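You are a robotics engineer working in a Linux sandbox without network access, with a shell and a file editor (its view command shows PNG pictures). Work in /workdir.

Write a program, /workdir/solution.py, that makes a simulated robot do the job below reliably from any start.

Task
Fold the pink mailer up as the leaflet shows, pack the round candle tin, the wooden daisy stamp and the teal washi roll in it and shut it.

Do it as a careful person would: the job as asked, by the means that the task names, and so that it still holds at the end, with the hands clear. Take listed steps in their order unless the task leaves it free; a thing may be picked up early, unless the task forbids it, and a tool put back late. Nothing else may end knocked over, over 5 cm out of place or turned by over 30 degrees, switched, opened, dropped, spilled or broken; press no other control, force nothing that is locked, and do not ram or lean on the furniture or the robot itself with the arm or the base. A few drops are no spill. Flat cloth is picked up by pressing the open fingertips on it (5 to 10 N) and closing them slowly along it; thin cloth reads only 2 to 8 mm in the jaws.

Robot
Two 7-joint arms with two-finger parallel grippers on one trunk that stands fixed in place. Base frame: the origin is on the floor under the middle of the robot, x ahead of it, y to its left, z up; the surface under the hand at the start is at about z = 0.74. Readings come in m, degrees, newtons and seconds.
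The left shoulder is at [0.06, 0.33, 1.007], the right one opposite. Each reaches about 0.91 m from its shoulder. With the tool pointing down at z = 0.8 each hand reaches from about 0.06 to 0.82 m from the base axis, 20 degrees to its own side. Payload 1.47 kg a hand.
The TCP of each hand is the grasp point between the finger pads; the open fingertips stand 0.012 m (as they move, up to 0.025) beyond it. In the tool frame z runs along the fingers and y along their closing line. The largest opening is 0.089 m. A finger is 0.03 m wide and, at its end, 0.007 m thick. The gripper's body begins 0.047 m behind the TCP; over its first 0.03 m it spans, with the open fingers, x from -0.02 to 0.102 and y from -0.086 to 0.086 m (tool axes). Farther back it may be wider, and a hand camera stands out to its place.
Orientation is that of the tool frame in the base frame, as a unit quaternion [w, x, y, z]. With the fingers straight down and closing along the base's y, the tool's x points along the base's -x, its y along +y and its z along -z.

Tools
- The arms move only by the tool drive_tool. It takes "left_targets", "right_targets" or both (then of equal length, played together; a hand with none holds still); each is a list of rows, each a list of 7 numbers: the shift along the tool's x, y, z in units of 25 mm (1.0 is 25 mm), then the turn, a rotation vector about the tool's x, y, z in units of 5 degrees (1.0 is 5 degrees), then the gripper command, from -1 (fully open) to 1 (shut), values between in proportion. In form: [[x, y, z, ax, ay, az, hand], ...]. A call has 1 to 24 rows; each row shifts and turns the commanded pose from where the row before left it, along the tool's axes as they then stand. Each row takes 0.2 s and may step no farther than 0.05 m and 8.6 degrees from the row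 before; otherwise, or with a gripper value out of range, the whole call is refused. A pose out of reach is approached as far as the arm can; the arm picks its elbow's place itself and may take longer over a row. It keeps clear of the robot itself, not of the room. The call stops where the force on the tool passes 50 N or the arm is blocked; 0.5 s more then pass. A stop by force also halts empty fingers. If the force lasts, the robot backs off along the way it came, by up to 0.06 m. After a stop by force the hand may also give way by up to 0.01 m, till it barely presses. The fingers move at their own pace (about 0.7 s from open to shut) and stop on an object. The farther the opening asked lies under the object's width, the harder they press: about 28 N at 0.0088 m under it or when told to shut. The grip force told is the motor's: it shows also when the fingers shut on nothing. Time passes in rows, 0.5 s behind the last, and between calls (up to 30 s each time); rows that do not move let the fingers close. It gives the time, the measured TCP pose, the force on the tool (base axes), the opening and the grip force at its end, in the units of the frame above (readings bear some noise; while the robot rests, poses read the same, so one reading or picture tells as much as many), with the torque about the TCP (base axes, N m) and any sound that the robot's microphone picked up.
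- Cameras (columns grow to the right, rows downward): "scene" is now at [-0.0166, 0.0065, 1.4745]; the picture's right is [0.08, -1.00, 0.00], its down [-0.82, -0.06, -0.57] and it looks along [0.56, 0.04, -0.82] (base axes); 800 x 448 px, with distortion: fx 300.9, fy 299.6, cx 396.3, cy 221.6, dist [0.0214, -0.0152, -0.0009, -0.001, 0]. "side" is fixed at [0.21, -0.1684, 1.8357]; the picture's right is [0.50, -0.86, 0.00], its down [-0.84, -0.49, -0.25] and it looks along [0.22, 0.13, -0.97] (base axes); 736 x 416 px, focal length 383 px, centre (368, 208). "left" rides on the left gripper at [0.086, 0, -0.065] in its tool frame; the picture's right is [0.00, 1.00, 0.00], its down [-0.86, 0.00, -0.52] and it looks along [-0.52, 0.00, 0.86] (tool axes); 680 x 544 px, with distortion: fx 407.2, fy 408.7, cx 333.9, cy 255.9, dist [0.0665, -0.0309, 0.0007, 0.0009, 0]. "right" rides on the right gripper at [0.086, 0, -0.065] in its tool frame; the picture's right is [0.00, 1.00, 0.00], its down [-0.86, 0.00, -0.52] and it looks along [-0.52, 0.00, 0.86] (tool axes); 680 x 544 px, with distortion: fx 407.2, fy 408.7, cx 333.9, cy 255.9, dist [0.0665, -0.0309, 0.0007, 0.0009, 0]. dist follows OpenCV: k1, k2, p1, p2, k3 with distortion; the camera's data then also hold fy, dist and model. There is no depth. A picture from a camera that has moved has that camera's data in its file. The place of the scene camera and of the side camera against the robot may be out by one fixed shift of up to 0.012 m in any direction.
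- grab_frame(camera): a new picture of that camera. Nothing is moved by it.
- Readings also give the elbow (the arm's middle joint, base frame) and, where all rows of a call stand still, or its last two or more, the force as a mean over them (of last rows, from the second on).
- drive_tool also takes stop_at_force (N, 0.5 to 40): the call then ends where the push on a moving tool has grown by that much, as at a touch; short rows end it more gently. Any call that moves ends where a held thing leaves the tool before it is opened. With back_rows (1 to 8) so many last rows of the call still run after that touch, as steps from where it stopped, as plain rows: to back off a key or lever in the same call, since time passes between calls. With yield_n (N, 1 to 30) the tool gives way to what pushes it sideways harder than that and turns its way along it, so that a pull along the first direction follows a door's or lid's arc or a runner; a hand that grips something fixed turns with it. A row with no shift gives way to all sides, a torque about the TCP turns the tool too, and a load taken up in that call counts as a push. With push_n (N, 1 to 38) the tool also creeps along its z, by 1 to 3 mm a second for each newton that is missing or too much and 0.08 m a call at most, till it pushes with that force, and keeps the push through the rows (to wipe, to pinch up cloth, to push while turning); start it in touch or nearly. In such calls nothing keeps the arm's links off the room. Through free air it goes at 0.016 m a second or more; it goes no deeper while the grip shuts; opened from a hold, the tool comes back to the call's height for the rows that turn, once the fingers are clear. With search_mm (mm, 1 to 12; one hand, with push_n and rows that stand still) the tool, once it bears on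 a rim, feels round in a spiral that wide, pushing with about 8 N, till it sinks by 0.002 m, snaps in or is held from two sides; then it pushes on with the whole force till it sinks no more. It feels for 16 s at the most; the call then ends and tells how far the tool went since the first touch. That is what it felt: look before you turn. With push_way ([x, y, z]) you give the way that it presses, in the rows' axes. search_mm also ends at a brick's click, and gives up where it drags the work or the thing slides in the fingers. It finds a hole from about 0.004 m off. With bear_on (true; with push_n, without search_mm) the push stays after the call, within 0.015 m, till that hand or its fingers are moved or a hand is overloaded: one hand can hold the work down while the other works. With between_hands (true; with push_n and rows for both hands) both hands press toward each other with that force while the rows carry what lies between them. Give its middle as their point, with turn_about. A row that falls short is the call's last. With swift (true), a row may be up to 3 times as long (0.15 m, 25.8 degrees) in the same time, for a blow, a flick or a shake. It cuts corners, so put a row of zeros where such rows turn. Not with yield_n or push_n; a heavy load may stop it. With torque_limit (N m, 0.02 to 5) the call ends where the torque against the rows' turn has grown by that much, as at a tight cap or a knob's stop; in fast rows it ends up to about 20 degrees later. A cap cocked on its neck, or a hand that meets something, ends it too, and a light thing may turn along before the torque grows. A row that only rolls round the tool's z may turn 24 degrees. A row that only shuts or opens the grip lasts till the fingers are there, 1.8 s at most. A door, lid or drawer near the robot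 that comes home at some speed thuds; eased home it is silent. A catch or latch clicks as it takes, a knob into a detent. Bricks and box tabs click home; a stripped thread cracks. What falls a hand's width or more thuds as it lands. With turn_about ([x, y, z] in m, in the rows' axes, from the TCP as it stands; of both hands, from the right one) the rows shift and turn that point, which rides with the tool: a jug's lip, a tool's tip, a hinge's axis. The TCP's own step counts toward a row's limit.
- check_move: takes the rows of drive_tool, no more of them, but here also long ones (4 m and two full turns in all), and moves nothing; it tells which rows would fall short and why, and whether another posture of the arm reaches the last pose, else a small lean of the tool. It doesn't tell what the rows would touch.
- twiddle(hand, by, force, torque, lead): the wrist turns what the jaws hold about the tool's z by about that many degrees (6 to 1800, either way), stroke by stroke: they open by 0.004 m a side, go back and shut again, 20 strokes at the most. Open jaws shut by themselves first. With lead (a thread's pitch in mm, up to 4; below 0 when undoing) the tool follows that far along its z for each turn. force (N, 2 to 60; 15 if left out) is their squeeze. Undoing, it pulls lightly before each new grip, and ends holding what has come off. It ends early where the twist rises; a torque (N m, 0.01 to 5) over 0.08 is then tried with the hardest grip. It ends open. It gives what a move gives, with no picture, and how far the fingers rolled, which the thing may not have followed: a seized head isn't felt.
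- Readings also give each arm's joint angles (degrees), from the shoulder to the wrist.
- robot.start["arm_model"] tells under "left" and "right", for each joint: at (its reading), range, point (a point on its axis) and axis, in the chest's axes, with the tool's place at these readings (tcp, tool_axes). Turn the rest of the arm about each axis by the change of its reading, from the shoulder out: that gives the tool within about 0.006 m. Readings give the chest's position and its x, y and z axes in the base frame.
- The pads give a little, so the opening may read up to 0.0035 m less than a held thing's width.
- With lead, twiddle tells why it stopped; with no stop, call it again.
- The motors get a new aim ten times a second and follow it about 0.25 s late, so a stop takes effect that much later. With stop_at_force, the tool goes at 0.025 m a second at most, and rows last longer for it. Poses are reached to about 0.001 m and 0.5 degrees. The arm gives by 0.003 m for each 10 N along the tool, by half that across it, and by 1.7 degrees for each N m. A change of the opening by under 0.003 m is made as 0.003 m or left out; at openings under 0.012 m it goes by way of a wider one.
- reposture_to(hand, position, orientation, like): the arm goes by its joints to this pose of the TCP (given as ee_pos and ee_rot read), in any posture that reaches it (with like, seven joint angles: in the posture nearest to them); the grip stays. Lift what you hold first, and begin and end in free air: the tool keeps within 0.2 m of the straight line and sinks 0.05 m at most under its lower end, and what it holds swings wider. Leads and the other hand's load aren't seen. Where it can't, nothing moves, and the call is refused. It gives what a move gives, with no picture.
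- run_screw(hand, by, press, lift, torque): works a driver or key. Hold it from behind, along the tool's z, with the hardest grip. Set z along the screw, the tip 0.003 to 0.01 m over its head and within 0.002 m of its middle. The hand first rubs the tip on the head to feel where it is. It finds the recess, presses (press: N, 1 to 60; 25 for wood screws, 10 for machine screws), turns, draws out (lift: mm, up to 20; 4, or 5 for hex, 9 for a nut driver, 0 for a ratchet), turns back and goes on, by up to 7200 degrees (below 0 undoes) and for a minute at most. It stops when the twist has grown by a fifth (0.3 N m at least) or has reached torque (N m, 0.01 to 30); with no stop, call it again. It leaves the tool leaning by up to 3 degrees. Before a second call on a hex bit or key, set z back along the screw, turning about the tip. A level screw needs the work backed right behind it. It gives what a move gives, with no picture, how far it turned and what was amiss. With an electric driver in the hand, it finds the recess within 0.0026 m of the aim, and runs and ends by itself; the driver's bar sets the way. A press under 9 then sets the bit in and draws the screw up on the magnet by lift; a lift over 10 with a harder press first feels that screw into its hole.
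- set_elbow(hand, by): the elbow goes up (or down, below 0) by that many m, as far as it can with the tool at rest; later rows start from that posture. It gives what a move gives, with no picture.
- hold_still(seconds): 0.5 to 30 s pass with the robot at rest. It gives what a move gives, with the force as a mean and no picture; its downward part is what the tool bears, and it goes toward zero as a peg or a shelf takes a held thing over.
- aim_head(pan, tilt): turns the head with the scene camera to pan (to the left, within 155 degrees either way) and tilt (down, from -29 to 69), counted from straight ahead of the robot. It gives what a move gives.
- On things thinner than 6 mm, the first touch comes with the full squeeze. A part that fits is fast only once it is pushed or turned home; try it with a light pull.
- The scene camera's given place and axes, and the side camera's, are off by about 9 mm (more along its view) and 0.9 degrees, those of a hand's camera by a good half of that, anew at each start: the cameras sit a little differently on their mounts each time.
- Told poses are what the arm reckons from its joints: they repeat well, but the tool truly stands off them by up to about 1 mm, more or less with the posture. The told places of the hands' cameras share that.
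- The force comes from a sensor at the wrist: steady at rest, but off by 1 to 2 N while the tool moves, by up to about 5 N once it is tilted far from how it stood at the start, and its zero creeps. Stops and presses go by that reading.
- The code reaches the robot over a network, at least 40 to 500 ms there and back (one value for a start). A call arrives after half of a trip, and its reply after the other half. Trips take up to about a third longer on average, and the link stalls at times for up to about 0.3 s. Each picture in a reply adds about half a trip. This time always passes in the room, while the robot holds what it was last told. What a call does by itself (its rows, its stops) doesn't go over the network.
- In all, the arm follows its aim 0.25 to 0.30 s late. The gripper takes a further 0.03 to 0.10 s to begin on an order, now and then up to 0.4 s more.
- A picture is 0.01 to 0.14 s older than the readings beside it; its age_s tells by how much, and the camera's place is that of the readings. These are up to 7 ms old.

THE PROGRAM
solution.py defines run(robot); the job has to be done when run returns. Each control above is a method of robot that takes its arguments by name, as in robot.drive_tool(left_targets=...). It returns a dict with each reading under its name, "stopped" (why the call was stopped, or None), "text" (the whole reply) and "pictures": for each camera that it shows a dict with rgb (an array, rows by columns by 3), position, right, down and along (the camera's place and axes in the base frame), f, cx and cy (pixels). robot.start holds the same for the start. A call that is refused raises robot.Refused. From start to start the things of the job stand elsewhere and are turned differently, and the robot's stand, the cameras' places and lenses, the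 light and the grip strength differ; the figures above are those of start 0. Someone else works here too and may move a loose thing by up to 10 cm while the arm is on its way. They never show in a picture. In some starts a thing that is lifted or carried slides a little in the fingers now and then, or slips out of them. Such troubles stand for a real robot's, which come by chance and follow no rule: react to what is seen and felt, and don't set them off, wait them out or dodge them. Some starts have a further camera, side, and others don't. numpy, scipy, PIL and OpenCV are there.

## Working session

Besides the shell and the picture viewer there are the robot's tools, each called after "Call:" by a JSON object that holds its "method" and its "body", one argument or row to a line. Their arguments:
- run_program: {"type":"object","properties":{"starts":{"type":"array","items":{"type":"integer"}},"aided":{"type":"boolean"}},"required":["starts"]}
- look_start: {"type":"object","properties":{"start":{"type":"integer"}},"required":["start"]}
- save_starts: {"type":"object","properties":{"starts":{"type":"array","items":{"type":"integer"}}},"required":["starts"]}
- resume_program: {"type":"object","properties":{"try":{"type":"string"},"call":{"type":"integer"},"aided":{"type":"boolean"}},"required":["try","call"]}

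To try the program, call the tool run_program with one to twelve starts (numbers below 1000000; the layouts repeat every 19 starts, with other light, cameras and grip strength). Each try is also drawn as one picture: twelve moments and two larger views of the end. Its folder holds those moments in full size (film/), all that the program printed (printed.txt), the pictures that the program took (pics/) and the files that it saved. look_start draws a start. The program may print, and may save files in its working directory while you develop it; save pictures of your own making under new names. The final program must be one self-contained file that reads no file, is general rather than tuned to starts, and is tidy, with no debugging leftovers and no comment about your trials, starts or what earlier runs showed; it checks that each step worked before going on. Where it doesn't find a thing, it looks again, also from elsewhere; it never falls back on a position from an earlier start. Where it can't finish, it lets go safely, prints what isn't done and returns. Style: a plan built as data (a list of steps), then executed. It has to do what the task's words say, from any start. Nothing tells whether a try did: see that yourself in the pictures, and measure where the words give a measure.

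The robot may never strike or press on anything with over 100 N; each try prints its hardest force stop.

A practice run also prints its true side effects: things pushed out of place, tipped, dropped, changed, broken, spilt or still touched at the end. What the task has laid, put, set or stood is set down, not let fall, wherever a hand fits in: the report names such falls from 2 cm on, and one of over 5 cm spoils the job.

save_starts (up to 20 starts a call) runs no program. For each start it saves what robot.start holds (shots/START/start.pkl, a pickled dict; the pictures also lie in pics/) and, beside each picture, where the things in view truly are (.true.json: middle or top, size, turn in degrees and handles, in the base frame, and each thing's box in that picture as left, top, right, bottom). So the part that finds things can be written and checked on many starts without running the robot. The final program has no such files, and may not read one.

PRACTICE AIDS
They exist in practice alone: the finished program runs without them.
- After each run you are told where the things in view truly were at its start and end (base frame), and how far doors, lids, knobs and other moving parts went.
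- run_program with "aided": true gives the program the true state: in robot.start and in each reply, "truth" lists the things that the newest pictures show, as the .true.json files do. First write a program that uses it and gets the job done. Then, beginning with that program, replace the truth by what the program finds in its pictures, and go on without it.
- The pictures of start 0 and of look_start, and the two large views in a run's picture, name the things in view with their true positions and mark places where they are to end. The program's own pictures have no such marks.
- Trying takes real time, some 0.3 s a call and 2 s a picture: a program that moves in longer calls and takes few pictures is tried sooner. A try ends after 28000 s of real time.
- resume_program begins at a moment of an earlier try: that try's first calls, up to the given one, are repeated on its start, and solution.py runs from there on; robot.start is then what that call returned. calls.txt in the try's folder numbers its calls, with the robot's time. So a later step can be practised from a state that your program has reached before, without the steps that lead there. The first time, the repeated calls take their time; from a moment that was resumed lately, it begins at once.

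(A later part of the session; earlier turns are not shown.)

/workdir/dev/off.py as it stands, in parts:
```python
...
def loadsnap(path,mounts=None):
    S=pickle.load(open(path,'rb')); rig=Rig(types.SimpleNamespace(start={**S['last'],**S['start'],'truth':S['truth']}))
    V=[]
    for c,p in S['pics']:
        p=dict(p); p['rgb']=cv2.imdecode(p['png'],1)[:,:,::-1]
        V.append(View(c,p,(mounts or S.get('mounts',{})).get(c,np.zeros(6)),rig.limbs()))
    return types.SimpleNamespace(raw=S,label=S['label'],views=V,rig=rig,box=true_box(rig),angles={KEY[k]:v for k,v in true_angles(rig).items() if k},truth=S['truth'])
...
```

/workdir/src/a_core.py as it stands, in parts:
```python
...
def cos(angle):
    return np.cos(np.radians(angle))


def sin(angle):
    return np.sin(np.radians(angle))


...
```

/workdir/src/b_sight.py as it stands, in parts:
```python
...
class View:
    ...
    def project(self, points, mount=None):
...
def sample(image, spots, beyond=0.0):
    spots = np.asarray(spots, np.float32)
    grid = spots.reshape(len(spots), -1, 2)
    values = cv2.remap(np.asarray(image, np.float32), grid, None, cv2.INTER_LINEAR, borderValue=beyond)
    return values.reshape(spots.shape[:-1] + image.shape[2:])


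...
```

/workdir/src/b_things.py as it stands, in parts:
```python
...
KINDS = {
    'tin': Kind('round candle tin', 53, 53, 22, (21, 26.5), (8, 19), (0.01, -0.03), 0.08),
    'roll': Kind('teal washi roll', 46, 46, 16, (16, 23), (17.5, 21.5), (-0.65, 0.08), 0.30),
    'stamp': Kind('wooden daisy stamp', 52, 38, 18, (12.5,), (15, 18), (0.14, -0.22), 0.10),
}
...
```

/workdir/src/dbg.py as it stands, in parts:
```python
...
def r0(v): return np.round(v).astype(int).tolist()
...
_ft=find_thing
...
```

```bash
cd /workdir && head -60 runs/078_start2/log.txt | cut -c1-170; sed -n 388,440p runs/078_start2/calls.txt | awk '{printf "%s:%s ", $1, substr($4,1,4)}'
```

```text
#387 17 pack the round candle tin
   #389 tin right [709, -272, 740] s=0.72 ('err', [0, -1, 0], '')
 #395 [530, 33, -92] err [-0.2, 1.3, -0.0] lid=-34 
 #407 [534, 48, -87] err [-0.1, 1.9, -0.7]  
   #407 tin left [530, 82, 740] s=0.70 ('err', [0, -2, -3], '')
   #407 tin left [530, 85, 743] s=0.70 ('err', [0, 1, 0], '')
   #407 tin right [531, 85, 740] s=0.63 ('err', [1, 1, -3], '')
   #407 tin right [531, 82, 743] s=0.63 ('err', [1, -2, 0], '')
   #409 tin left [530, 83, 740] s=0.40 ('err', [0, -1, -3], '')
   #409 tin left [530, 84, 743] s=0.39 ('err', [0, 0, 0], '')
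   #411 tin scene [531, 84, 740] s=0.84 ('err', [1, 0, -3], '')
   #411 tin scene [529, 83, 743] s=0.84 ('err', [-1, -1, 0], '')
   #415 tin left [530, 82, 740] s=0.64 ('err', [0, -2, -3], '')
   #415 tin left [530, 84, 743] s=0.61 ('err', [0, 0, 0], '')
 #429 [535, 49, -88] err [0.4, 1.4, 0.1]  
   #429 tin left [530, 95, 740] s=0.61 ('err', [0, -2, -3], '')
   #429 tin left [531, 97, 743] s=0.59 ('err', [1, 0, 0], '')
   #429 tin right [531, 99, 740] s=0.60 ('err', [1, 2, -3], '')
   #429 tin right [531, 96, 743] s=0.61 ('err', [1, -1, 0], '')
#429 18 pack the wooden daisy stamp
   #431 stamp left [685, 548, 740] s=0.52 ('err', [0, 0, 0], -1)
   #433 stamp scene [689, 542, 740] s=0.90 ('err', [4, -6, 0], -1)
   #437 stamp left [685, 548, 740] s=0.51 ('err', [0, 0, 0], 0)
   #439 stamp scene [689, 542, 740] s=0.90 ('err', [4, -6, 0], -1)
   #443 stamp left [685, 548, 740] s=0.52 ('err', [0, 0, 0], 1)
   #445 stamp scene [689, 542, 740] s=0.90 ('err', [4, -6, 0], -1)
   #452 stamp left [686, 548, 740] s=0.51 ('err', [1, 0, 0], -1)
   #454 stamp scene [689, 542, 740] s=0.90 ('err', [4, -6, 0], -1)
   #458 stamp left [685, 548, 740] s=0.54 ('err', [0, 0, 0], -1)
   #460 stamp scene [689, 542, 740] s=0.91 ('err', [4, -6, 0], -1)
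   #464 stamp left [685, 548, 740] s=0.53 ('err', [0, 0, 0], -2)
   #466 stamp scene [689, 542, 740] s=0.90 ('err', [4, -6, 0], 1)
   TROUBLE at 471
 #474 [535, 49, -88] err [0.5, 1.2, 0.2]  
   #474 stamp left [453, 27, 740] s=0.15 ('err', [-232, -521, 0], -40)
   #474 stamp right [450, 35, 740] s=0.07 ('err', [-235, -513, 0], 41)
   #476 stamp left [685, 548, 740] s=0.53 ('err', [0, 0, 0], 1)
   #478 stamp scene [689, 544, 740] s=0.90 ('err', [4, -4, 0], 1)
   #482 stamp left [685, 549, 740] s=0.53 ('err', [0, 1, 0], 0)
   #484 stamp scene [689, 544, 740] s=0.90 ('err', [4, -4, 0], 1)
   #488 stamp left [686, 548, 740] s=0.52 ('err', [1, 0, 0], -2)
   #490 stamp scene [689, 542, 740] s=0.90 ('err', [4, -6, 0], -1)
   #497 stamp left [686, 548, 740] s=0.52 ('err', [1, 0, 0], -1)
   #499 stamp scene [689, 542, 740] s=0.90 ('err', [4, -6, 0], -1)
   #503 stamp left [685, 548, 740] s=0.53 ('err', [0, 0, 0], 0)
   #505 stamp scene [689, 542, 740] s=0.90 ('err', [4, -6, 0], -1)
   #509 stamp left [686, 548, 740] s=0.52 ('err', [1, 0, 0], -1)
   #511 stamp scene [689, 542, 740] s=0.91 ('err', [4, -6, 0], 1)
   TROUBLE at 516
 #519 [535, 49, -88] err [0.1, 1.2, 0.1]  
   #519 stamp left [453, 27, 740] s=0.14 ('err', [-232, -521, 0], -56)
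   #519 stamp right [452, 19, 740] s=0.07 ('err', [-233, -529, 0], -70)
   #521 stamp left [686, 548, 740] s=0.53 ('err', [1, 0, 0], -1)
   #523 stamp scene [689, 542, 740] s=0.90 ('err', [4, -6, 0], -1)
   #527 stamp left [685, 548, 740] s=0.50 ('err', [0, 0, 0], 0)
   #529 stamp scene [689, 542, 740] s=0.90 ('err', [4, -6, 0], -1)
   #533 stamp left [686, 548, 740] s=0.51 ('err', [1, 0, 0], -1)
   #535 stamp scene [689, 542, 740] s=0.90 ('err', [4, -6, 0], -1)
   #542 stamp left [686, 548, 740] s=0.52 ('err', [1, 0, 0], -1)
   #544 stamp scene [689, 542, 740] s=0.90 ('err', [4, -6, 0], -1)
388:driv 389:grab 390:driv 391:driv 392:driv 393:driv 394:grab 395:grab 396:driv 397:driv 398:driv 399:driv 400:driv 401:driv 402:driv 403:driv 404:grab 405:grab 406:grab 407:grab 408:driv 409:grab 410:driv 411:grab 412:driv 413:driv 414:driv 415:grab 416:driv 417:driv 418:driv 419:driv 420:driv 421:driv 422:driv 423:driv 424:driv 425:driv 426:driv 427:grab 428:grab 429:grab 430:driv 431:grab 432:driv 433:grab 434:driv 435:driv 436:driv 437:grab 438:driv 439:grab 440:driv 
```

```bash
cd /workdir && cat > dev/item.py <<'E'
exec(open('/workdir/dev/off.py').read())
ims=[]
for f in sys.argv[1:]:
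    f,_,cam=f.partition(':'); s=loadsnap(f); R=s.raw; v=[v for v in s.views if v.name==cam][0] if cam else s.views[-1]; k=KINDS[R['name']]
    t=_ft(v,k,R['middle'],R['reach'],R['base']); im=v.rgb[:,:,::-1].astype(np.uint8).copy(); im[v.hidden]=im[v.hidden]*0.7+np.array([60,0,0])
    a=np.radians(np.arange(0,360,10)); ring=lambda r:t.p+np.c_[r*np.cos(a),r*np.sin(a),0*a+k.height]
    for r in k.rings: cv2.polylines(im,[np.int32(v.project(ring(r)))],True,(255,255,0),1)
    sp=v.project(ring(np.mean(k.face))); print(f,r0(t.p),round(t.score,2),'tint',np.round([np.median(sample(v.red,sp)),np.median(sample(v.blue,sp))],2),'rgb',np.median(sample(v.rgb,sp),0))
    ims.append(cv2.resize(im,None,fx=400/im.shape[0],fy=400/im.shape[0]))
cv2.imwrite('/workdir/v/a.png',np.hstack(ims))
E
rm -f v/a.png; python dev/item.py runs/078_start2/item431.pkl runs/078_start2/item409.pkl runs/078_start2/item429.pkl:right
```

```text
runs/078_start2/item431.pkl [685, 548, 740] 0.52 tint [ 0.07 -0.15] rgb [244.67969 217.57812 171.55664]
runs/078_start2/item409.pkl [530, 84, 743] 0.39 tint [-0.06  0.07] rgb [254.11914 254.31055 254.0332 ]
runs/078_start2/item429.pkl [531, 96, 743] 0.61 tint [-0.06  0.02] rgb [254.85352 254.5669  238.86182]
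```

View /workdir/v/a.png

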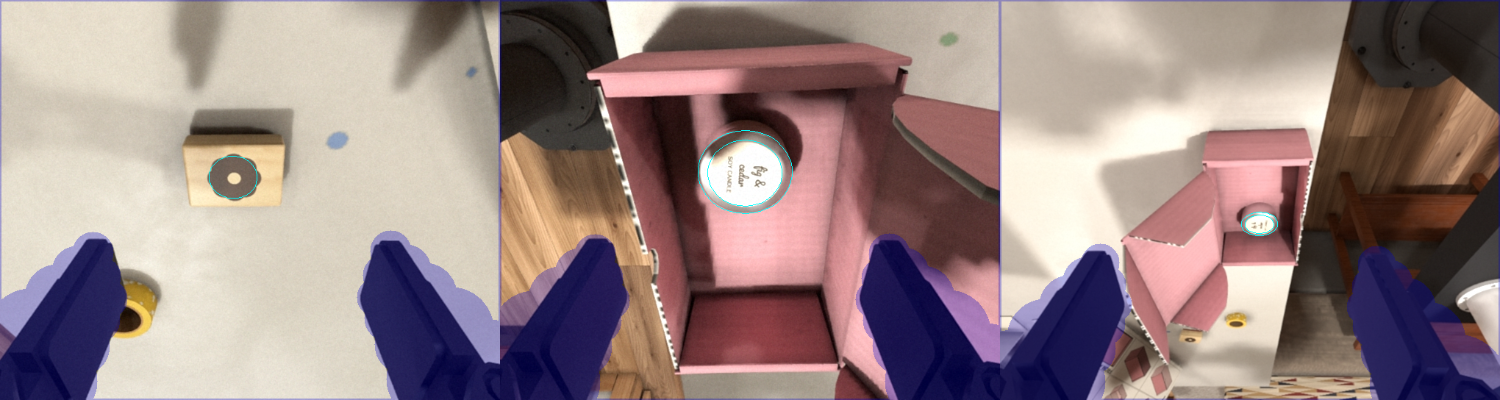

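```bash
cd /workdir; wc -l src/*.py; cat src/e_pack.py src/h_plan.py src/dbg.py; cat dev/m.sh
```

```text
  356 src/a_core.py
   81 src/b_model.py
  213 src/b_sight.py
   97 src/b_things.py
   77 src/c_job.py
  192 src/d_table.py
  142 src/dbg.py
  192 src/e_pack.py
  205 src/f_fold.py
   86 src/g_lid.py
  107 src/h_plan.py
 1748 total


# ---------------------------------------------------------------- taking things up and setting them down

SURE = {'tin': 0.45, 'roll': 0.3, 'stamp': 0.55}
GRIP_DEPTH = {'tin': 13.0, 'roll': 11.0, 'stamp': 12.0}

# Along the mailer: where a thing is lowered, which is where there is most room, and where it is to stand.
Berth = namedtuple('Berth', 'entry x')
BERTHS = {'tin': Berth(-38, -49), 'stamp': Berth(24, 1), 'roll': Berth(55, 52)}
BERTH_Y = -4.0


def hand_for(job, thing):
    return 1 if thing.p[1] < job.box.y else -1


def in_mailer(job, point):
    x, y, _ = job.box.local(point)
    return len(job.locked) == 2 and abs(x) < 85 and abs(y) < 50


def grip_at(frame, point, name, lean=0.0):
    """The pose, facing along the frame's x, in which the fingers hold a thing whose base is at point."""
    kind = KINDS[name]
    rise = kind.height - GRIP_DEPTH[name] + 6 * abs(sin(lean))
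    return frame.way(np.add(point, rise * UP), 0, (lean, 0), kind.length)


def grasp_of(job, name, side):
    """The pose that takes a thing up by its length: upright if the arm allows, and clear of what stands near."""
    kind, thing = KINDS[name], job.things[name]
    base = (0, 0, thing.p[2] - TABLE)
    bearings = np.arange(-180, 180, 15) if kind.length == kind.width else thing.yaw + np.array([90, -90])
    if in_mailer(job, thing.p):
        outward = job.box.yaw + 90 - 90 * side
        bearing = min(bearings, key=lambda bearing: abs(wrap(bearing - outward)))
        return grip_at(Frame(*thing.p[:2], bearing), base, name)
    others = [other.p for key, other in job.things.items() if key != name]
    fixed, choices = cKDTree(job.clutter), []
    for bearing in bearings:
        for lean in (0, -12, 12, -22, 22, -32, 32):
            way = grip_at(Frame(*thing.p[:2], bearing), base, name, lean)
            fingers = thing.p + np.outer([1, -1], way.R[:, 1]) * (kind.length / 2 + 14)
            clear = min(fixed.query(fingers)[0].min(), cKDTree(others).query(fingers)[0].min() - 30)
            camera = thing.p + way.R @ [92, 0, -100] * [1, 1, 0]
            cramped = 10 * max(25 - clear, 0) + 3 * max(35 - fixed.query(camera)[0], 0)
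            far = not job.rig.reaches(side, shifted(way, 60 * UP))
            choices.append((1000 * far + 12 * abs(lean) + cramped + wrap(side * bearing + 70) ** 2 / 150, way))
    return min(choices, key=lambda choice: choice[0])[1]


def spot_thing(job, view, name, middle, reach):
    """The likeliest place of a thing near middle, on the table or on the mailer's floor."""
    thing = find_thing(view, KINDS[name], middle, reach)
    if off_blank(job.box.local(thing.p)) < 0 if not job.angles else in_mailer(job, thing.p):
        thing = find_thing(view, KINDS[name], thing.p, 15, CARD)
    return thing


def search_for(job, name):
    """Look for a thing over the whole table: with the head, then with the hands' cameras."""
    job.stand_wide()
    middle = np.array([job.desk.x + 200, 0, 0])
    best = spot_thing(job, job.view('scene'), name, middle, 680)
    for across, ahead in ((440, 520), (170, 520), (170, 400)):
        if best.score > SURE[name]:
            break
        job.rig.travel({side: AHEAD.mirrored(side).way((across, ahead, 330), 90, (0, -35), OPEN) for side in HAND})
        best = max([best] + [spot_thing(job, job.view(camera), name, middle, 680) for camera in HAND.values()],
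                   key=lambda thing: thing.score)
    job.withdraw(1, -1)
    if best.score < SURE[name]:
        raise Trouble(f'the {KINDS[name].title} is not to be seen')
    job.things[name] = best


def hover_over(job, name):
    """Bring a hand over a thing till it is seen to lie between the fingers; tells the hand and its grasp."""
    rig, hovering = job.rig, None
    for _ in range(6):
        before = job.things[name]
        side = hovering or hand_for(job, before)
        grasp = grasp_of(job, name, side)
        rise = 75 if in_mailer(job, before.p) else 60
        rig.travel({side: shifted(grasp, rise * UP, OPEN)}, 80 if hovering else 255)
        thing = spot_thing(job, job.view(HAND[side]), name, before.p, 130)
        hovering = side if thing.score > SURE[name] else None
        if not hovering:
            search_for(job, name)
            continue
        job.things[name] = thing
        twist = wrap(2 * (thing.yaw - before.yaw)) / 2
        if np.linalg.norm(thing.p - before.p) < 10 and abs(twist) < 15:
            return side, Way(thing.p + turn(UP, twist) @ (grasp.p - before.p), turn(UP, twist) @ grasp.R, grasp.gap)
    raise Trouble(f'the {KINDS[name].title} is not found from near by')


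def take_up(job, name, side, grasp):
    rig, kind = job.rig, KINDS[name]
    grasp = grasp._replace(gap=kind.length + (9 if in_mailer(job, job.things[name].p) else 22))
    rig.move(side, shifted(grasp, 55 * UP), shifted(grasp, (GRIP_DEPTH[name] + 8) * UP), step=12)
    rig.settle(side)
    if rig.feel(side, grasp, 6):
        raise Trouble('the fingers came down on something')
    rig.nudge(side, 0, kind.length - 6)
    if abs(rig.opening(side) - kind.length + 1) > 4:
        raise Trouble(f'the fingers did not close on the {kind.title}')
    job.load = Load(side, name, rig.aim[side])


def carry(job, *path, step=20):
    rig, (side, name, taken_at) = job.rig, job.load
    rig.move(side, *(way._replace(gap=taken_at.gap) for way in path), step=step, carrying=True)
    if rig.opening(side) < KINDS[name].length - 5:
        raise Trouble(f'the {KINDS[name].title} slipped from the fingers')


def touch_down(job, way):
    """Lower the load toward a pose till it stands; tells how far above that pose this was."""
    rig, (side, _, taken_at) = job.rig, job.load
    carry(job, shifted(way, 22 * UP), step=12)
    rig.feel(side, shifted(way, -3 * UP, taken_at.gap), 2.5, 2.0, carrying=True)
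    return (rig.pose(side).p - way.p)[2]


def let_stand(job, opening, rise):
    rig, (side, name, _) = job.rig, job.load
    job.load = None
    rig.move(side, rig.pose(side)._replace(gap=KINDS[name].length + opening))
    rig.nudge(side, rise * UP, step=15)


def set_aside(job, name, side, grasp):
    """Carry a thing, low over the table, to a spot where it is out of the way."""
    take_up(job, name, side, grasp)
    thing, spot = job.things[name], free_spot(job, name, side)
    between = np.linspace(thing.p, spot, 30)
    others = cKDTree([other.p for key, other in job.things.items() if key != name])
    clear = min(cKDTree(job.clutter).query(between)[0].min(), others.query(between)[0].min() - 30)
    rise = (22 if clear > 40 else 32) * UP
    there = shifted(grasp, spot - thing.p)
    carry(job, shifted(grasp, rise), shifted(there, rise), step=15)
    job.things[name] = thing._replace(p=spot)
    touch_down(job, there)
    let_stand(job, 22, 60)
    seen = find_thing(job.view(HAND[side]), KINDS[name], spot, 60)
    if seen.score < SURE[name] or np.linalg.norm(seen.p - spot) > 15:
        raise Trouble(f'the {KINDS[name].title} does not stand where it was set down')
    job.things[name] = seen


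def pack(job, name):
    """Take a thing up, bring it low to the mailer's side, lift it over the wall and set it down on its berth."""
    rig, berth = job.rig, BERTHS[name]
    side, grasp = hover_over(job, name)
    if grasp.R[2, 2] > -0.99:
        set_aside(job, name, side, grasp)
        job.withdraw(side)
        side, grasp = hover_over(job, name)

    def at(x, rise):
        return grip_at(job.box.mirrored(side), (x * side, BERTH_Y, CARD + rise), name)

    take_up(job, name, side, grasp)
    if in_mailer(job, job.things[name].p):
        carry(job, shifted(grasp, 26 * UP), at(berth.entry, 26), step=8)
    else:
        lifted = shifted(grasp, 30 * UP)
        carry(job, shifted(grasp, 8 * UP), lifted, *glide(side, lifted, at(200 * side, 27)))
        job.look_past(side)
        carry(job, at(150 * side, 27), at(145 * side, 72), at(berth.entry, 72))
    job.things[name] = job.things[name]._replace(p=job.box.world((berth.x, BERTH_Y, CARD)), yaw=job.box.yaw + 90)
    early = touch_down(job, at(berth.entry, 0))
    if early > 12:
        raise Trouble(f'something lies under the {KINDS[name].title}')
    carry(job, at(berth.entry, early + 2), at(berth.x, early + 2), step=5)
    rig.feel(side, at(berth.x, -3)._replace(gap=rig.aim[side].gap), 2.5, 1.5, carrying=True)
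    let_stand(job, 9, 75)


def on_berth(job, name):
    """Whether both hands' cameras, from their perches, find the thing standing on its berth."""
    job.withdraw(1, -1)
    views = job.look()
    found = [spot_thing(job, view, name, job.box.origin, 90) for view in views[:2]]
    thing = max(found, key=lambda thing: thing.score)
    if thing.score < SURE[name] or not in_mailer(job, thing.p):
        return False
    job.things[name] = thing
    x, y, _ = job.box.local(thing.p)
    return abs(x - BERTHS[name].x) < 6 and -12 < y < 20


# ---------------------------------------------------------------- the plan

# A fold: the hand that works, how the other one holds, the angles that it leaves, and the least for the first.
Fold = namedtuple('Fold', 'act side hold result least')
Step = namedtuple('Step', 'title act check subject')

ON_FLOOR = Hold((35, 0, CARD), 0, (22, 0), 13, (0, 0, 24))
BEFORE_LID = Hold((12, 0, CARD), 270, (0, 0), 0, (0, 0, 28))


def fold(job, how):
    if how.hold:
        hold_down(job, -how.side, how.hold)
    how.act(job, how.side)


def folded(job, how):
    """Whether the mailer looks more like the fold done than half done or not begun, and far enough so."""
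    job.withdraw(how.side, -how.side)
    before = {name: job.before.get(name, 0.0) for name in how.result}
    job.look(*({name: before[name] + share * (angle - before[name]) for name, angle in how.result.items()}
               for share in (1, 0.5, 0)))
    return job.angles[next(iter(how.result))] >= how.least and (how.act is not side_wall or how.side in job.locked)


def folding(title, *how):
    return Step(title, fold, folded, (Fold(*how),))


def bring_to_edge(job):
    make_room(job)
    slide_to_edge(job)


PLAN = [
    Step('find the mailer', survey, lambda job: job.desk is not None, ()),
    Step("slide the blank to the table's edge", bring_to_edge, at_the_edge, ()),
    folding('fold up the front wall', front_wall, 1, Hold((5, 16, CARD), 0, (30, 5), 0, (0, -3, 28)),
            {'front': 90, ('ear', 1, -1): -38, ('ear', -1, -1): -38}, 75),
    folding('crease the back wall', crease_back, 1, Hold((55, 78, CARD), 0, (30, 0), 0, (0, 0, 22)),
            {'back': 16, 'floor': 16}, 9),
    folding('fold up the back wall', back_wall, 1, Hold((-30, -13, CARD), 270, (0, -20), 0, (0, 2, 28)),
            {'back': 90, 'floor': 0, 'lid': -33, ('ear', 1, 1): -36, ('ear', -1, 1): -36}, 82),
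    *(folding(f'fold in the {HAND[side]} {name} ear', act, side, ON_FLOOR, {('ear', side, end): 85}, 60)
      for side in (-1, 1) for name, act, end in (('front', front_ear, -1), ('back', back_ear, 1))),
    folding('set the back wall upright', right_back_wall, 1, ON_FLOOR, {'back': 90}, 84),
    *(step for side in (1, -1) for step in (
        folding(f'crease the {HAND[side]} side', crease_side, side, None, {('outer', side): 22}, 12),
        folding(f'fold and lock the {HAND[side]} side', side_wall, side, ON_FLOOR,
                {('outer', side): 90, ('top', side): 92, ('inner', side): 87}, 82))),
    *(folding(f'fold the {HAND[side]} wing', wing, side, BEFORE_LID, {('wing', side): 89, 'lid': -28}, 78)
      for side in (1, -1)),
    folding('fold the tuck flap', tuck_flap, 1, Hold((15, -10, CARD), 270, (8, -20), 0, (0, 0, 28)),
            {'tuck': 53, 'lid': -35}, 40),
    *(Step(f'pack the {KINDS[name].title}', pack, on_berth, (name,)) for name in BERTHS),
    folding('shut the lid', shut, 1, Hold((106, 0, WALL + 0.5), 0, (20, 0), 64, (0, 0, 24)),
            {'lid': 90, 'tuck': 88}, 85),
]
TRIES = 4


def let_go(job):
    """After a trouble: set a load down again, and draw the hands back from the work."""
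    rig = job.rig
    if job.load and rig.opening(job.load.side) > KINDS[job.load.name].length - 5:
        side, name, taken_at = job.load
        high = shifted(rig.aim[side], (TABLE + 110 - rig.aim[side].p[2]) * UP)
        carry(job, high, *glide(side, high, shifted(taken_at, 78 * UP)))
        touch_down(job, taken_at)
        let_stand(job, 9, 75)
    job.load = None
    for side in sorted(HAND, key=lambda side: side in rig.bearing):
        if side in rig.bearing:
            rig.ease(side)
        elif rig.aim[side].p[2] < TABLE + 230:
            way = rig.pose(side)._replace(gap=min(rig.opening(side) + 12, OPEN))
            rig.move(side, way)
            rig.move(side, shifted(way, -70 * way.R[:, 2]), step=10)


def carried_out(job, step):
    """Try a step till its check holds."""
    job.before = dict(job.angles)
    for _ in range(TRIES):
        try:
            try:
                step.act(job, *step.subject)
            except Trouble as trouble:
                print(f'{step.title}: {trouble}')
                let_go(job)
            if step.check(job, *step.subject):
                return True
            print(f'{step.title}: not so yet')
        except Trouble as trouble:
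            print(f'{step.title}: {trouble}')
    return False


def run(robot):
    job = Job(robot)
    for number, step in enumerate(PLAN):
        if not carried_out(job, step):
            print('Not done: ' + '; '.join(step.title for step in PLAN[number:]))
            return
    print('The mailer is folded, packed and shut.')
np.set_printoptions(suppress=True,linewidth=200)
SH={'front wall':'F','back wall':'B','left front ear':'eLF','right front ear':'eRF','left back ear':'eLB','right back ear':'eRB','left outer wall':'oL','right outer wall':'oR','left wall top':'tL','right wall top':'tR','left inner wall':'iL','right inner wall':'iR','lid':'lid','left lid wing':'wL','right lid wing':'wR','tuck flap':'tuck'}
def r1(v): return np.round(v,1).tolist()
def r0(v): return np.round(v).astype(int).tolist()
_ri=Rig.__init__
def _init(s,robot):
    if 'arm_model' not in robot.start:
        for k in ('arm_model','chest position','chest axes'): robot.start.setdefault(k,ST10[k])
    _ri(s,robot)
Rig.__init__=_init
def grab(rig,c):
    r=rig.robot.grab_frame(camera=c)
    if 'truth' in r: rig.last['truth']=r['truth']
    return r
def true_box(rig):
    m=[t for t in rig.last.get('truth',[]) if t['name']=='pink mailer']
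    if not m: return None
    return Frame(m[0]['centre'][0]*1000,m[0]['centre'][1]*1000,m[0]['yaw'])
def true_angles(rig): return {SH.get(t['name'][12:]):t['now'] for t in rig.last.get('truth',[]) if 'moves' in t}
def show(job,label):
    rig=job.rig; T=true_angles(rig); B=job.box.mirrored(1)
    m=[t for t in rig.last.get('truth',[]) if t['name']=='pink mailer']
    box=(r0(B.local(np.array(m[0]['centre'])*1000)),r1(wrap(m[0]['yaw']-B.yaw)),m[0]['tilt']) if m else ''
    S=job.__dict__.setdefault('seen',{}); ch=[k for k in SH.values() if k in T and abs(T[k]-S.get(k,0))>1.5]; S.update({k:T[k] for k in ch})
    if box==S.get('box'): box=''
    else: S['box']=box
    print(label,'|',' '.join(f"{k}={T[k]:.0f}" for k in ch),'|',box,
      *[f"{n}{r0(B.local(tip_of(rig.pose(s))))}{r0(rig.force(s)@B.axes)}" for n,s in (('L',-1),('R',1)) if rig.pose(s).p[2]<TABLE+190])
def qs(rig): print('   q',r0(rig.joints(-1)),r0(rig.joints(1)))
_drive=Rig.drive
def _d2(s,ways,*a,**kw):
    n=len(s.heard); _drive(s,ways,*a,**kw); n=max(n,DBG.get('hn',0) if DBG.get('hn',0)<=len(s.heard) else 0); DBG['hn']=len(s.heard)
    for l in s.heard[n:].split('\n'):
        if l.strip() and not l.startswith(('left_','right_','chest','head ','time')) and 'joints allow' not in l: log('   >>',f"#{s.robot.n}",l[:110].split('; the comm')[0])
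    a,c=[s.arm[h].limbs(s.joints(h),s.opening(h)) for h in HAND]
    D=np.linalg.norm(a[:,None,:3]-c[None,:,:3],axis=2)-a[:,None,3]-c[None,:,3]
    if D.min()<3: print('   NEAR',round(D.min()),r0(np.unravel_index(D.argmin(),D.shape)))
    for h in ways:
        A=s.arm[h]; q=s.joints(h); m=np.minimum(q-A.low,A.high-q)
        if m.min()<4: print('   LIMIT',HAND[h],r0(q))
Rig.drive=_d2
_show=show
def show(job,label): _show(job,f"#{getattr(job.rig.robot,'n','')} {label}")
def guarded(f):
    def run(robot):
        try: f(robot)
        except Trouble as e:
            import traceback; print('TROUBLE',str(e)[:170],[f.name for f in traceback.extract_tb(e.__traceback__)][2:])
    return run
def fine(job,side,label=''):
    rig=job.rig; T=true_angles(rig); B=job.box.mirrored(side); s='R' if side>0 else 'L'
    print(label,r1([T.get(k+s,np.nan) for k in 'oti']),r1(B.local(tip_of(rig.pose(side)))),r1(rig.force(side)@B.axes))
def true_items(truth):
    out={}
    for t in truth:
        k={'round candle tin':'tin','wooden daisy stamp':'stamp','washi roll':'roll'}.get(t['name'])
        if k=='roll' and t['centre'][1]>0.245: k='yellow'
        if k: out[k]=np.r_[np.array(t['centre'])*1000,t['yaw'],t['tilt']]
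    return out

import pickle,base64,zlib,time as _time
KEY={'F':'front','B':'back','lid':'lid','tuck':'tuck'}
for _s,_c in ((1,'R'),(-1,'L')): KEY.update({f'e{_c}F':('ear',_s,-1),f'e{_c}B':('ear',_s,1),'o'+_c:('outer',_s),'t'+_c:('top',_s),'i'+_c:('inner',_s),'w'+_c:('wing',_s)})
YEK={v:k for k,v in KEY.items()}
def err(b,t): return r1([*t.local(b.origin)[:2],wrap(b.yaw-t.yaw)])
DBG=dict(pics=[],truth={},label='',cheat=False,known={})
def merge_truth(r):
    for t in r.get('truth',[]): DBG['truth'][(t['name'],t['centre'][1]>0.245 if t['name']=='washi roll' else 0)]=t
class Count:
    def __init__(s,robot,n=0): s._r=robot; s.n=n; s.start=robot.start; s.Refused=robot.Refused
    def __getattr__(s,k):
        f=getattr(s._r,k)
        def g(**kw):
            s.n+=1; r=f(**kw)
            if k!='grab_frame': DBG['pics']=[]; DBG['truth']={}
            else:
                c=kw['camera']; p=dict(r['pictures'][c]); p['png']=cv2.imencode('.png',p.pop('rgb')[:,:,::-1])[1]
                DBG['pics']=[q for q in DBG['pics'] if q[0]!=c]+[(c,p)]
            merge_truth(r)
            if r.get('stopped') and 'left the tool' in r['stopped']: log('   LEFT',s.n,r['stopped'][11:32])
            return r
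        return g
def dump(job,tag,**more):
    rig=job.rig
    pickle.dump(dict(label=DBG['label'],pics=DBG['pics'],truth=list(DBG['truth'].values()),mounts=job.mounts,last={k:v for k,v in rig.last.items() if k not in('pictures','truth')},start={k:rig.robot.start[k] for k in ('arm_model','chest position','chest axes')},**more),open(f'{tag}{rig.robot.n:03d}.pkl','wb'))
import builtins
LOG=open('log.txt','a') if not globals().get('OFFLINE') else None
def log(*a,**k):
    if LOG: builtins.print(*a,file=LOG,flush=True,**k)
    else: builtins.print(*a,**k)
_look=Job.look
def _l2(job,*guesses,cameras=CAMERAS):
    expected=guesses[0] if guesses else None
    prior=dict(box0=(job.box.x,job.box.y,job.box.yaw),angles0=dict(job.angles),expected=expected,guesses=guesses)
    try: views=_look(job,*guesses,cameras=cameras)
    finally: dump(job,'look',**prior)
    rig=job.rig; rig.last['truth']=list(DBG['truth'].values()); T=true_box(rig)
    moved=np.hypot(job.box.x-prior['box0'][0],job.box.y-prior['box0'][1])
    if moved>25 and job.angles: print('   BOX MOVED',rig.robot.n,round(moved))
    if T is None: log(f' #{rig.robot.n} look',r1([job.box.x,job.box.y,job.box.yaw]),' '.join(f'{YEK.get(k,k)}={job.angles[k]:.0f}' for k in expected or ())); return views
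    A={KEY[k]:v for k,v in true_angles(rig).items() if k}; e=err(job.box,T); K=DBG['known']
    ch=' '.join(f'{YEK[k]}={v:.0f}'+(f'({job.angles.get(k,0):.0f})' if abs(job.angles.get(k,0)-v)>4 else '') for k,v in A.items() if abs(K.get(k,0)-v)>2.5 or abs(job.angles.get(k,0)-v)>12)
    K.update({k:v for k,v in A.items() if abs(K.get(k,0)-v)>2.5})
    log(f' #{rig.robot.n}',r0([T.x,T.y,T.yaw]),'err',e,ch,' '.join(f'~{YEK.get(k,k)}={job.angles[k]:.0f}' for k in expected or () if k not in A))
    return views
Job.look=_l2
def save(job,label):
    S={k:v for k,v in job.__dict__.items() if k not in('rig','seen')}
    S={k:('Frame',v.x,v.y,v.yaw) if isinstance(v,Frame) else {n:tuple(t) for n,t in v.items()} if k=='things' else v for k,v in S.items()}
    S['_n']=job.rig.robot.n; S['_gaps']={h:job.rig.aim[h].gap for h in HAND}; S['_start']={k:job.rig.robot.start[k] for k in ('arm_model','chest position','chest axes')}; S['_known']=DBG['known']
    pickle.dump(S,open(f"state{S['_n']:03d}.pkl",'wb')); DBG['label']=label; log(f"#{S['_n']} {label}")
def restore(robot):
    if 'STATE' not in globals(): DBG['job']=Job(Count(robot,0)); return DBG['job']
    S=pickle.loads(zlib.decompress(base64.b64decode(STATE))); robot.start.update(S.pop('_start')); job=Job(Count(robot,S.pop('_n'))); DBG['known']=S.pop('_known'); DBG['job']=job
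    for h,g in S.pop('_gaps').items(): job.rig.aim[h]=job.rig.aim[h]._replace(gap=g)
    for k,v in S.items(): setattr(job,k,Frame(*v[1:]) if isinstance(v,tuple) and v and v[0]=='Frame' else {n:Thing(*t) for n,t in v.items()} if k=='things' else v)
    if job.angles.get(('inner',-1),0)>80: job.locked={1,-1}
    return job
_ft=find_thing
def find_thing(view,kind,middle,reach,base=0.0):
    t=_ft(view,kind,middle,reach,base); k=[n for n,q in KINDS.items() if q is kind][0]; T=true_items(DBG['truth'].values())
    if DBG['pics']: dump(DBG['job'],'item',name=k,middle=middle,reach=reach,base=base); log(f'   #{DBG["job"].rig.robot.n} {k} {view.name} {r0(t.p)} s={t.score:.2f}',('err',r0(t.p-T[k][:3]+[0,0,kind.height/2]),round(wrap(2*(t.yaw-T[k][3]))/2) if k=='stamp' else '') if k in T else '')
    return t
def trace(job,side,keys,split=1):
    """print angles after every (split) poses of one hand"""
    rig=job.rig; mv=rig.move
    def m(h,*path,**k):
        if h!=side or not DBG.get('trace',True): return mv(h,*path,**k)
        for i in range(0,len(path),split):
            mv(h,*path[i:i+split],**k); T=true_angles(rig); B=job.box.mirrored(side)
            print(f'#{rig.robot.n}',' '.join(f'{T.get(q,np.nan):.0f}' for q in keys.split()),r0(B.local(tip_of(rig.pose(side)))),r0(rig.force(side)@B.axes),round(rig.opening(side)),r1(rig.reading(side,'wrist_torque')@B.axes),r0(rig.force(-side)@B.axes),err(job.box,true_box(rig)) if true_box(rig) else '')
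    rig.move=m; print('   ',keys)
def play(robot,first=0,last=None):
    job=restore(robot)
    for i,step in list(enumerate(PLAN))[first:last]:
        save(job,f'{i} {step.title}') if job.box else 0
        if not carried_out(job,step): print('FAILED at',i,step.title,'call',job.rig.robot.n); return job
    if last is None: print('ALL DONE')
    else: save(job,'end')
    return job
_lg=let_go
def let_go(job): print('   (call',job.rig.robot.n,')'); log('   TROUBLE at',job.rig.robot.n); _lg(job)
#!/bin/bash
cd /workdir
( cat dev/st10.py src/[a-h]_*.py src/dbg.py; if [ -n "$1" ]; then python -c "import sys,zlib,base64; print('STATE=',repr(base64.b64encode(zlib.compress(open(sys.argv[1],'rb').read())).decode()))" $1; fi; cat - ) > solution.py; python -m py_compile solution.py
```

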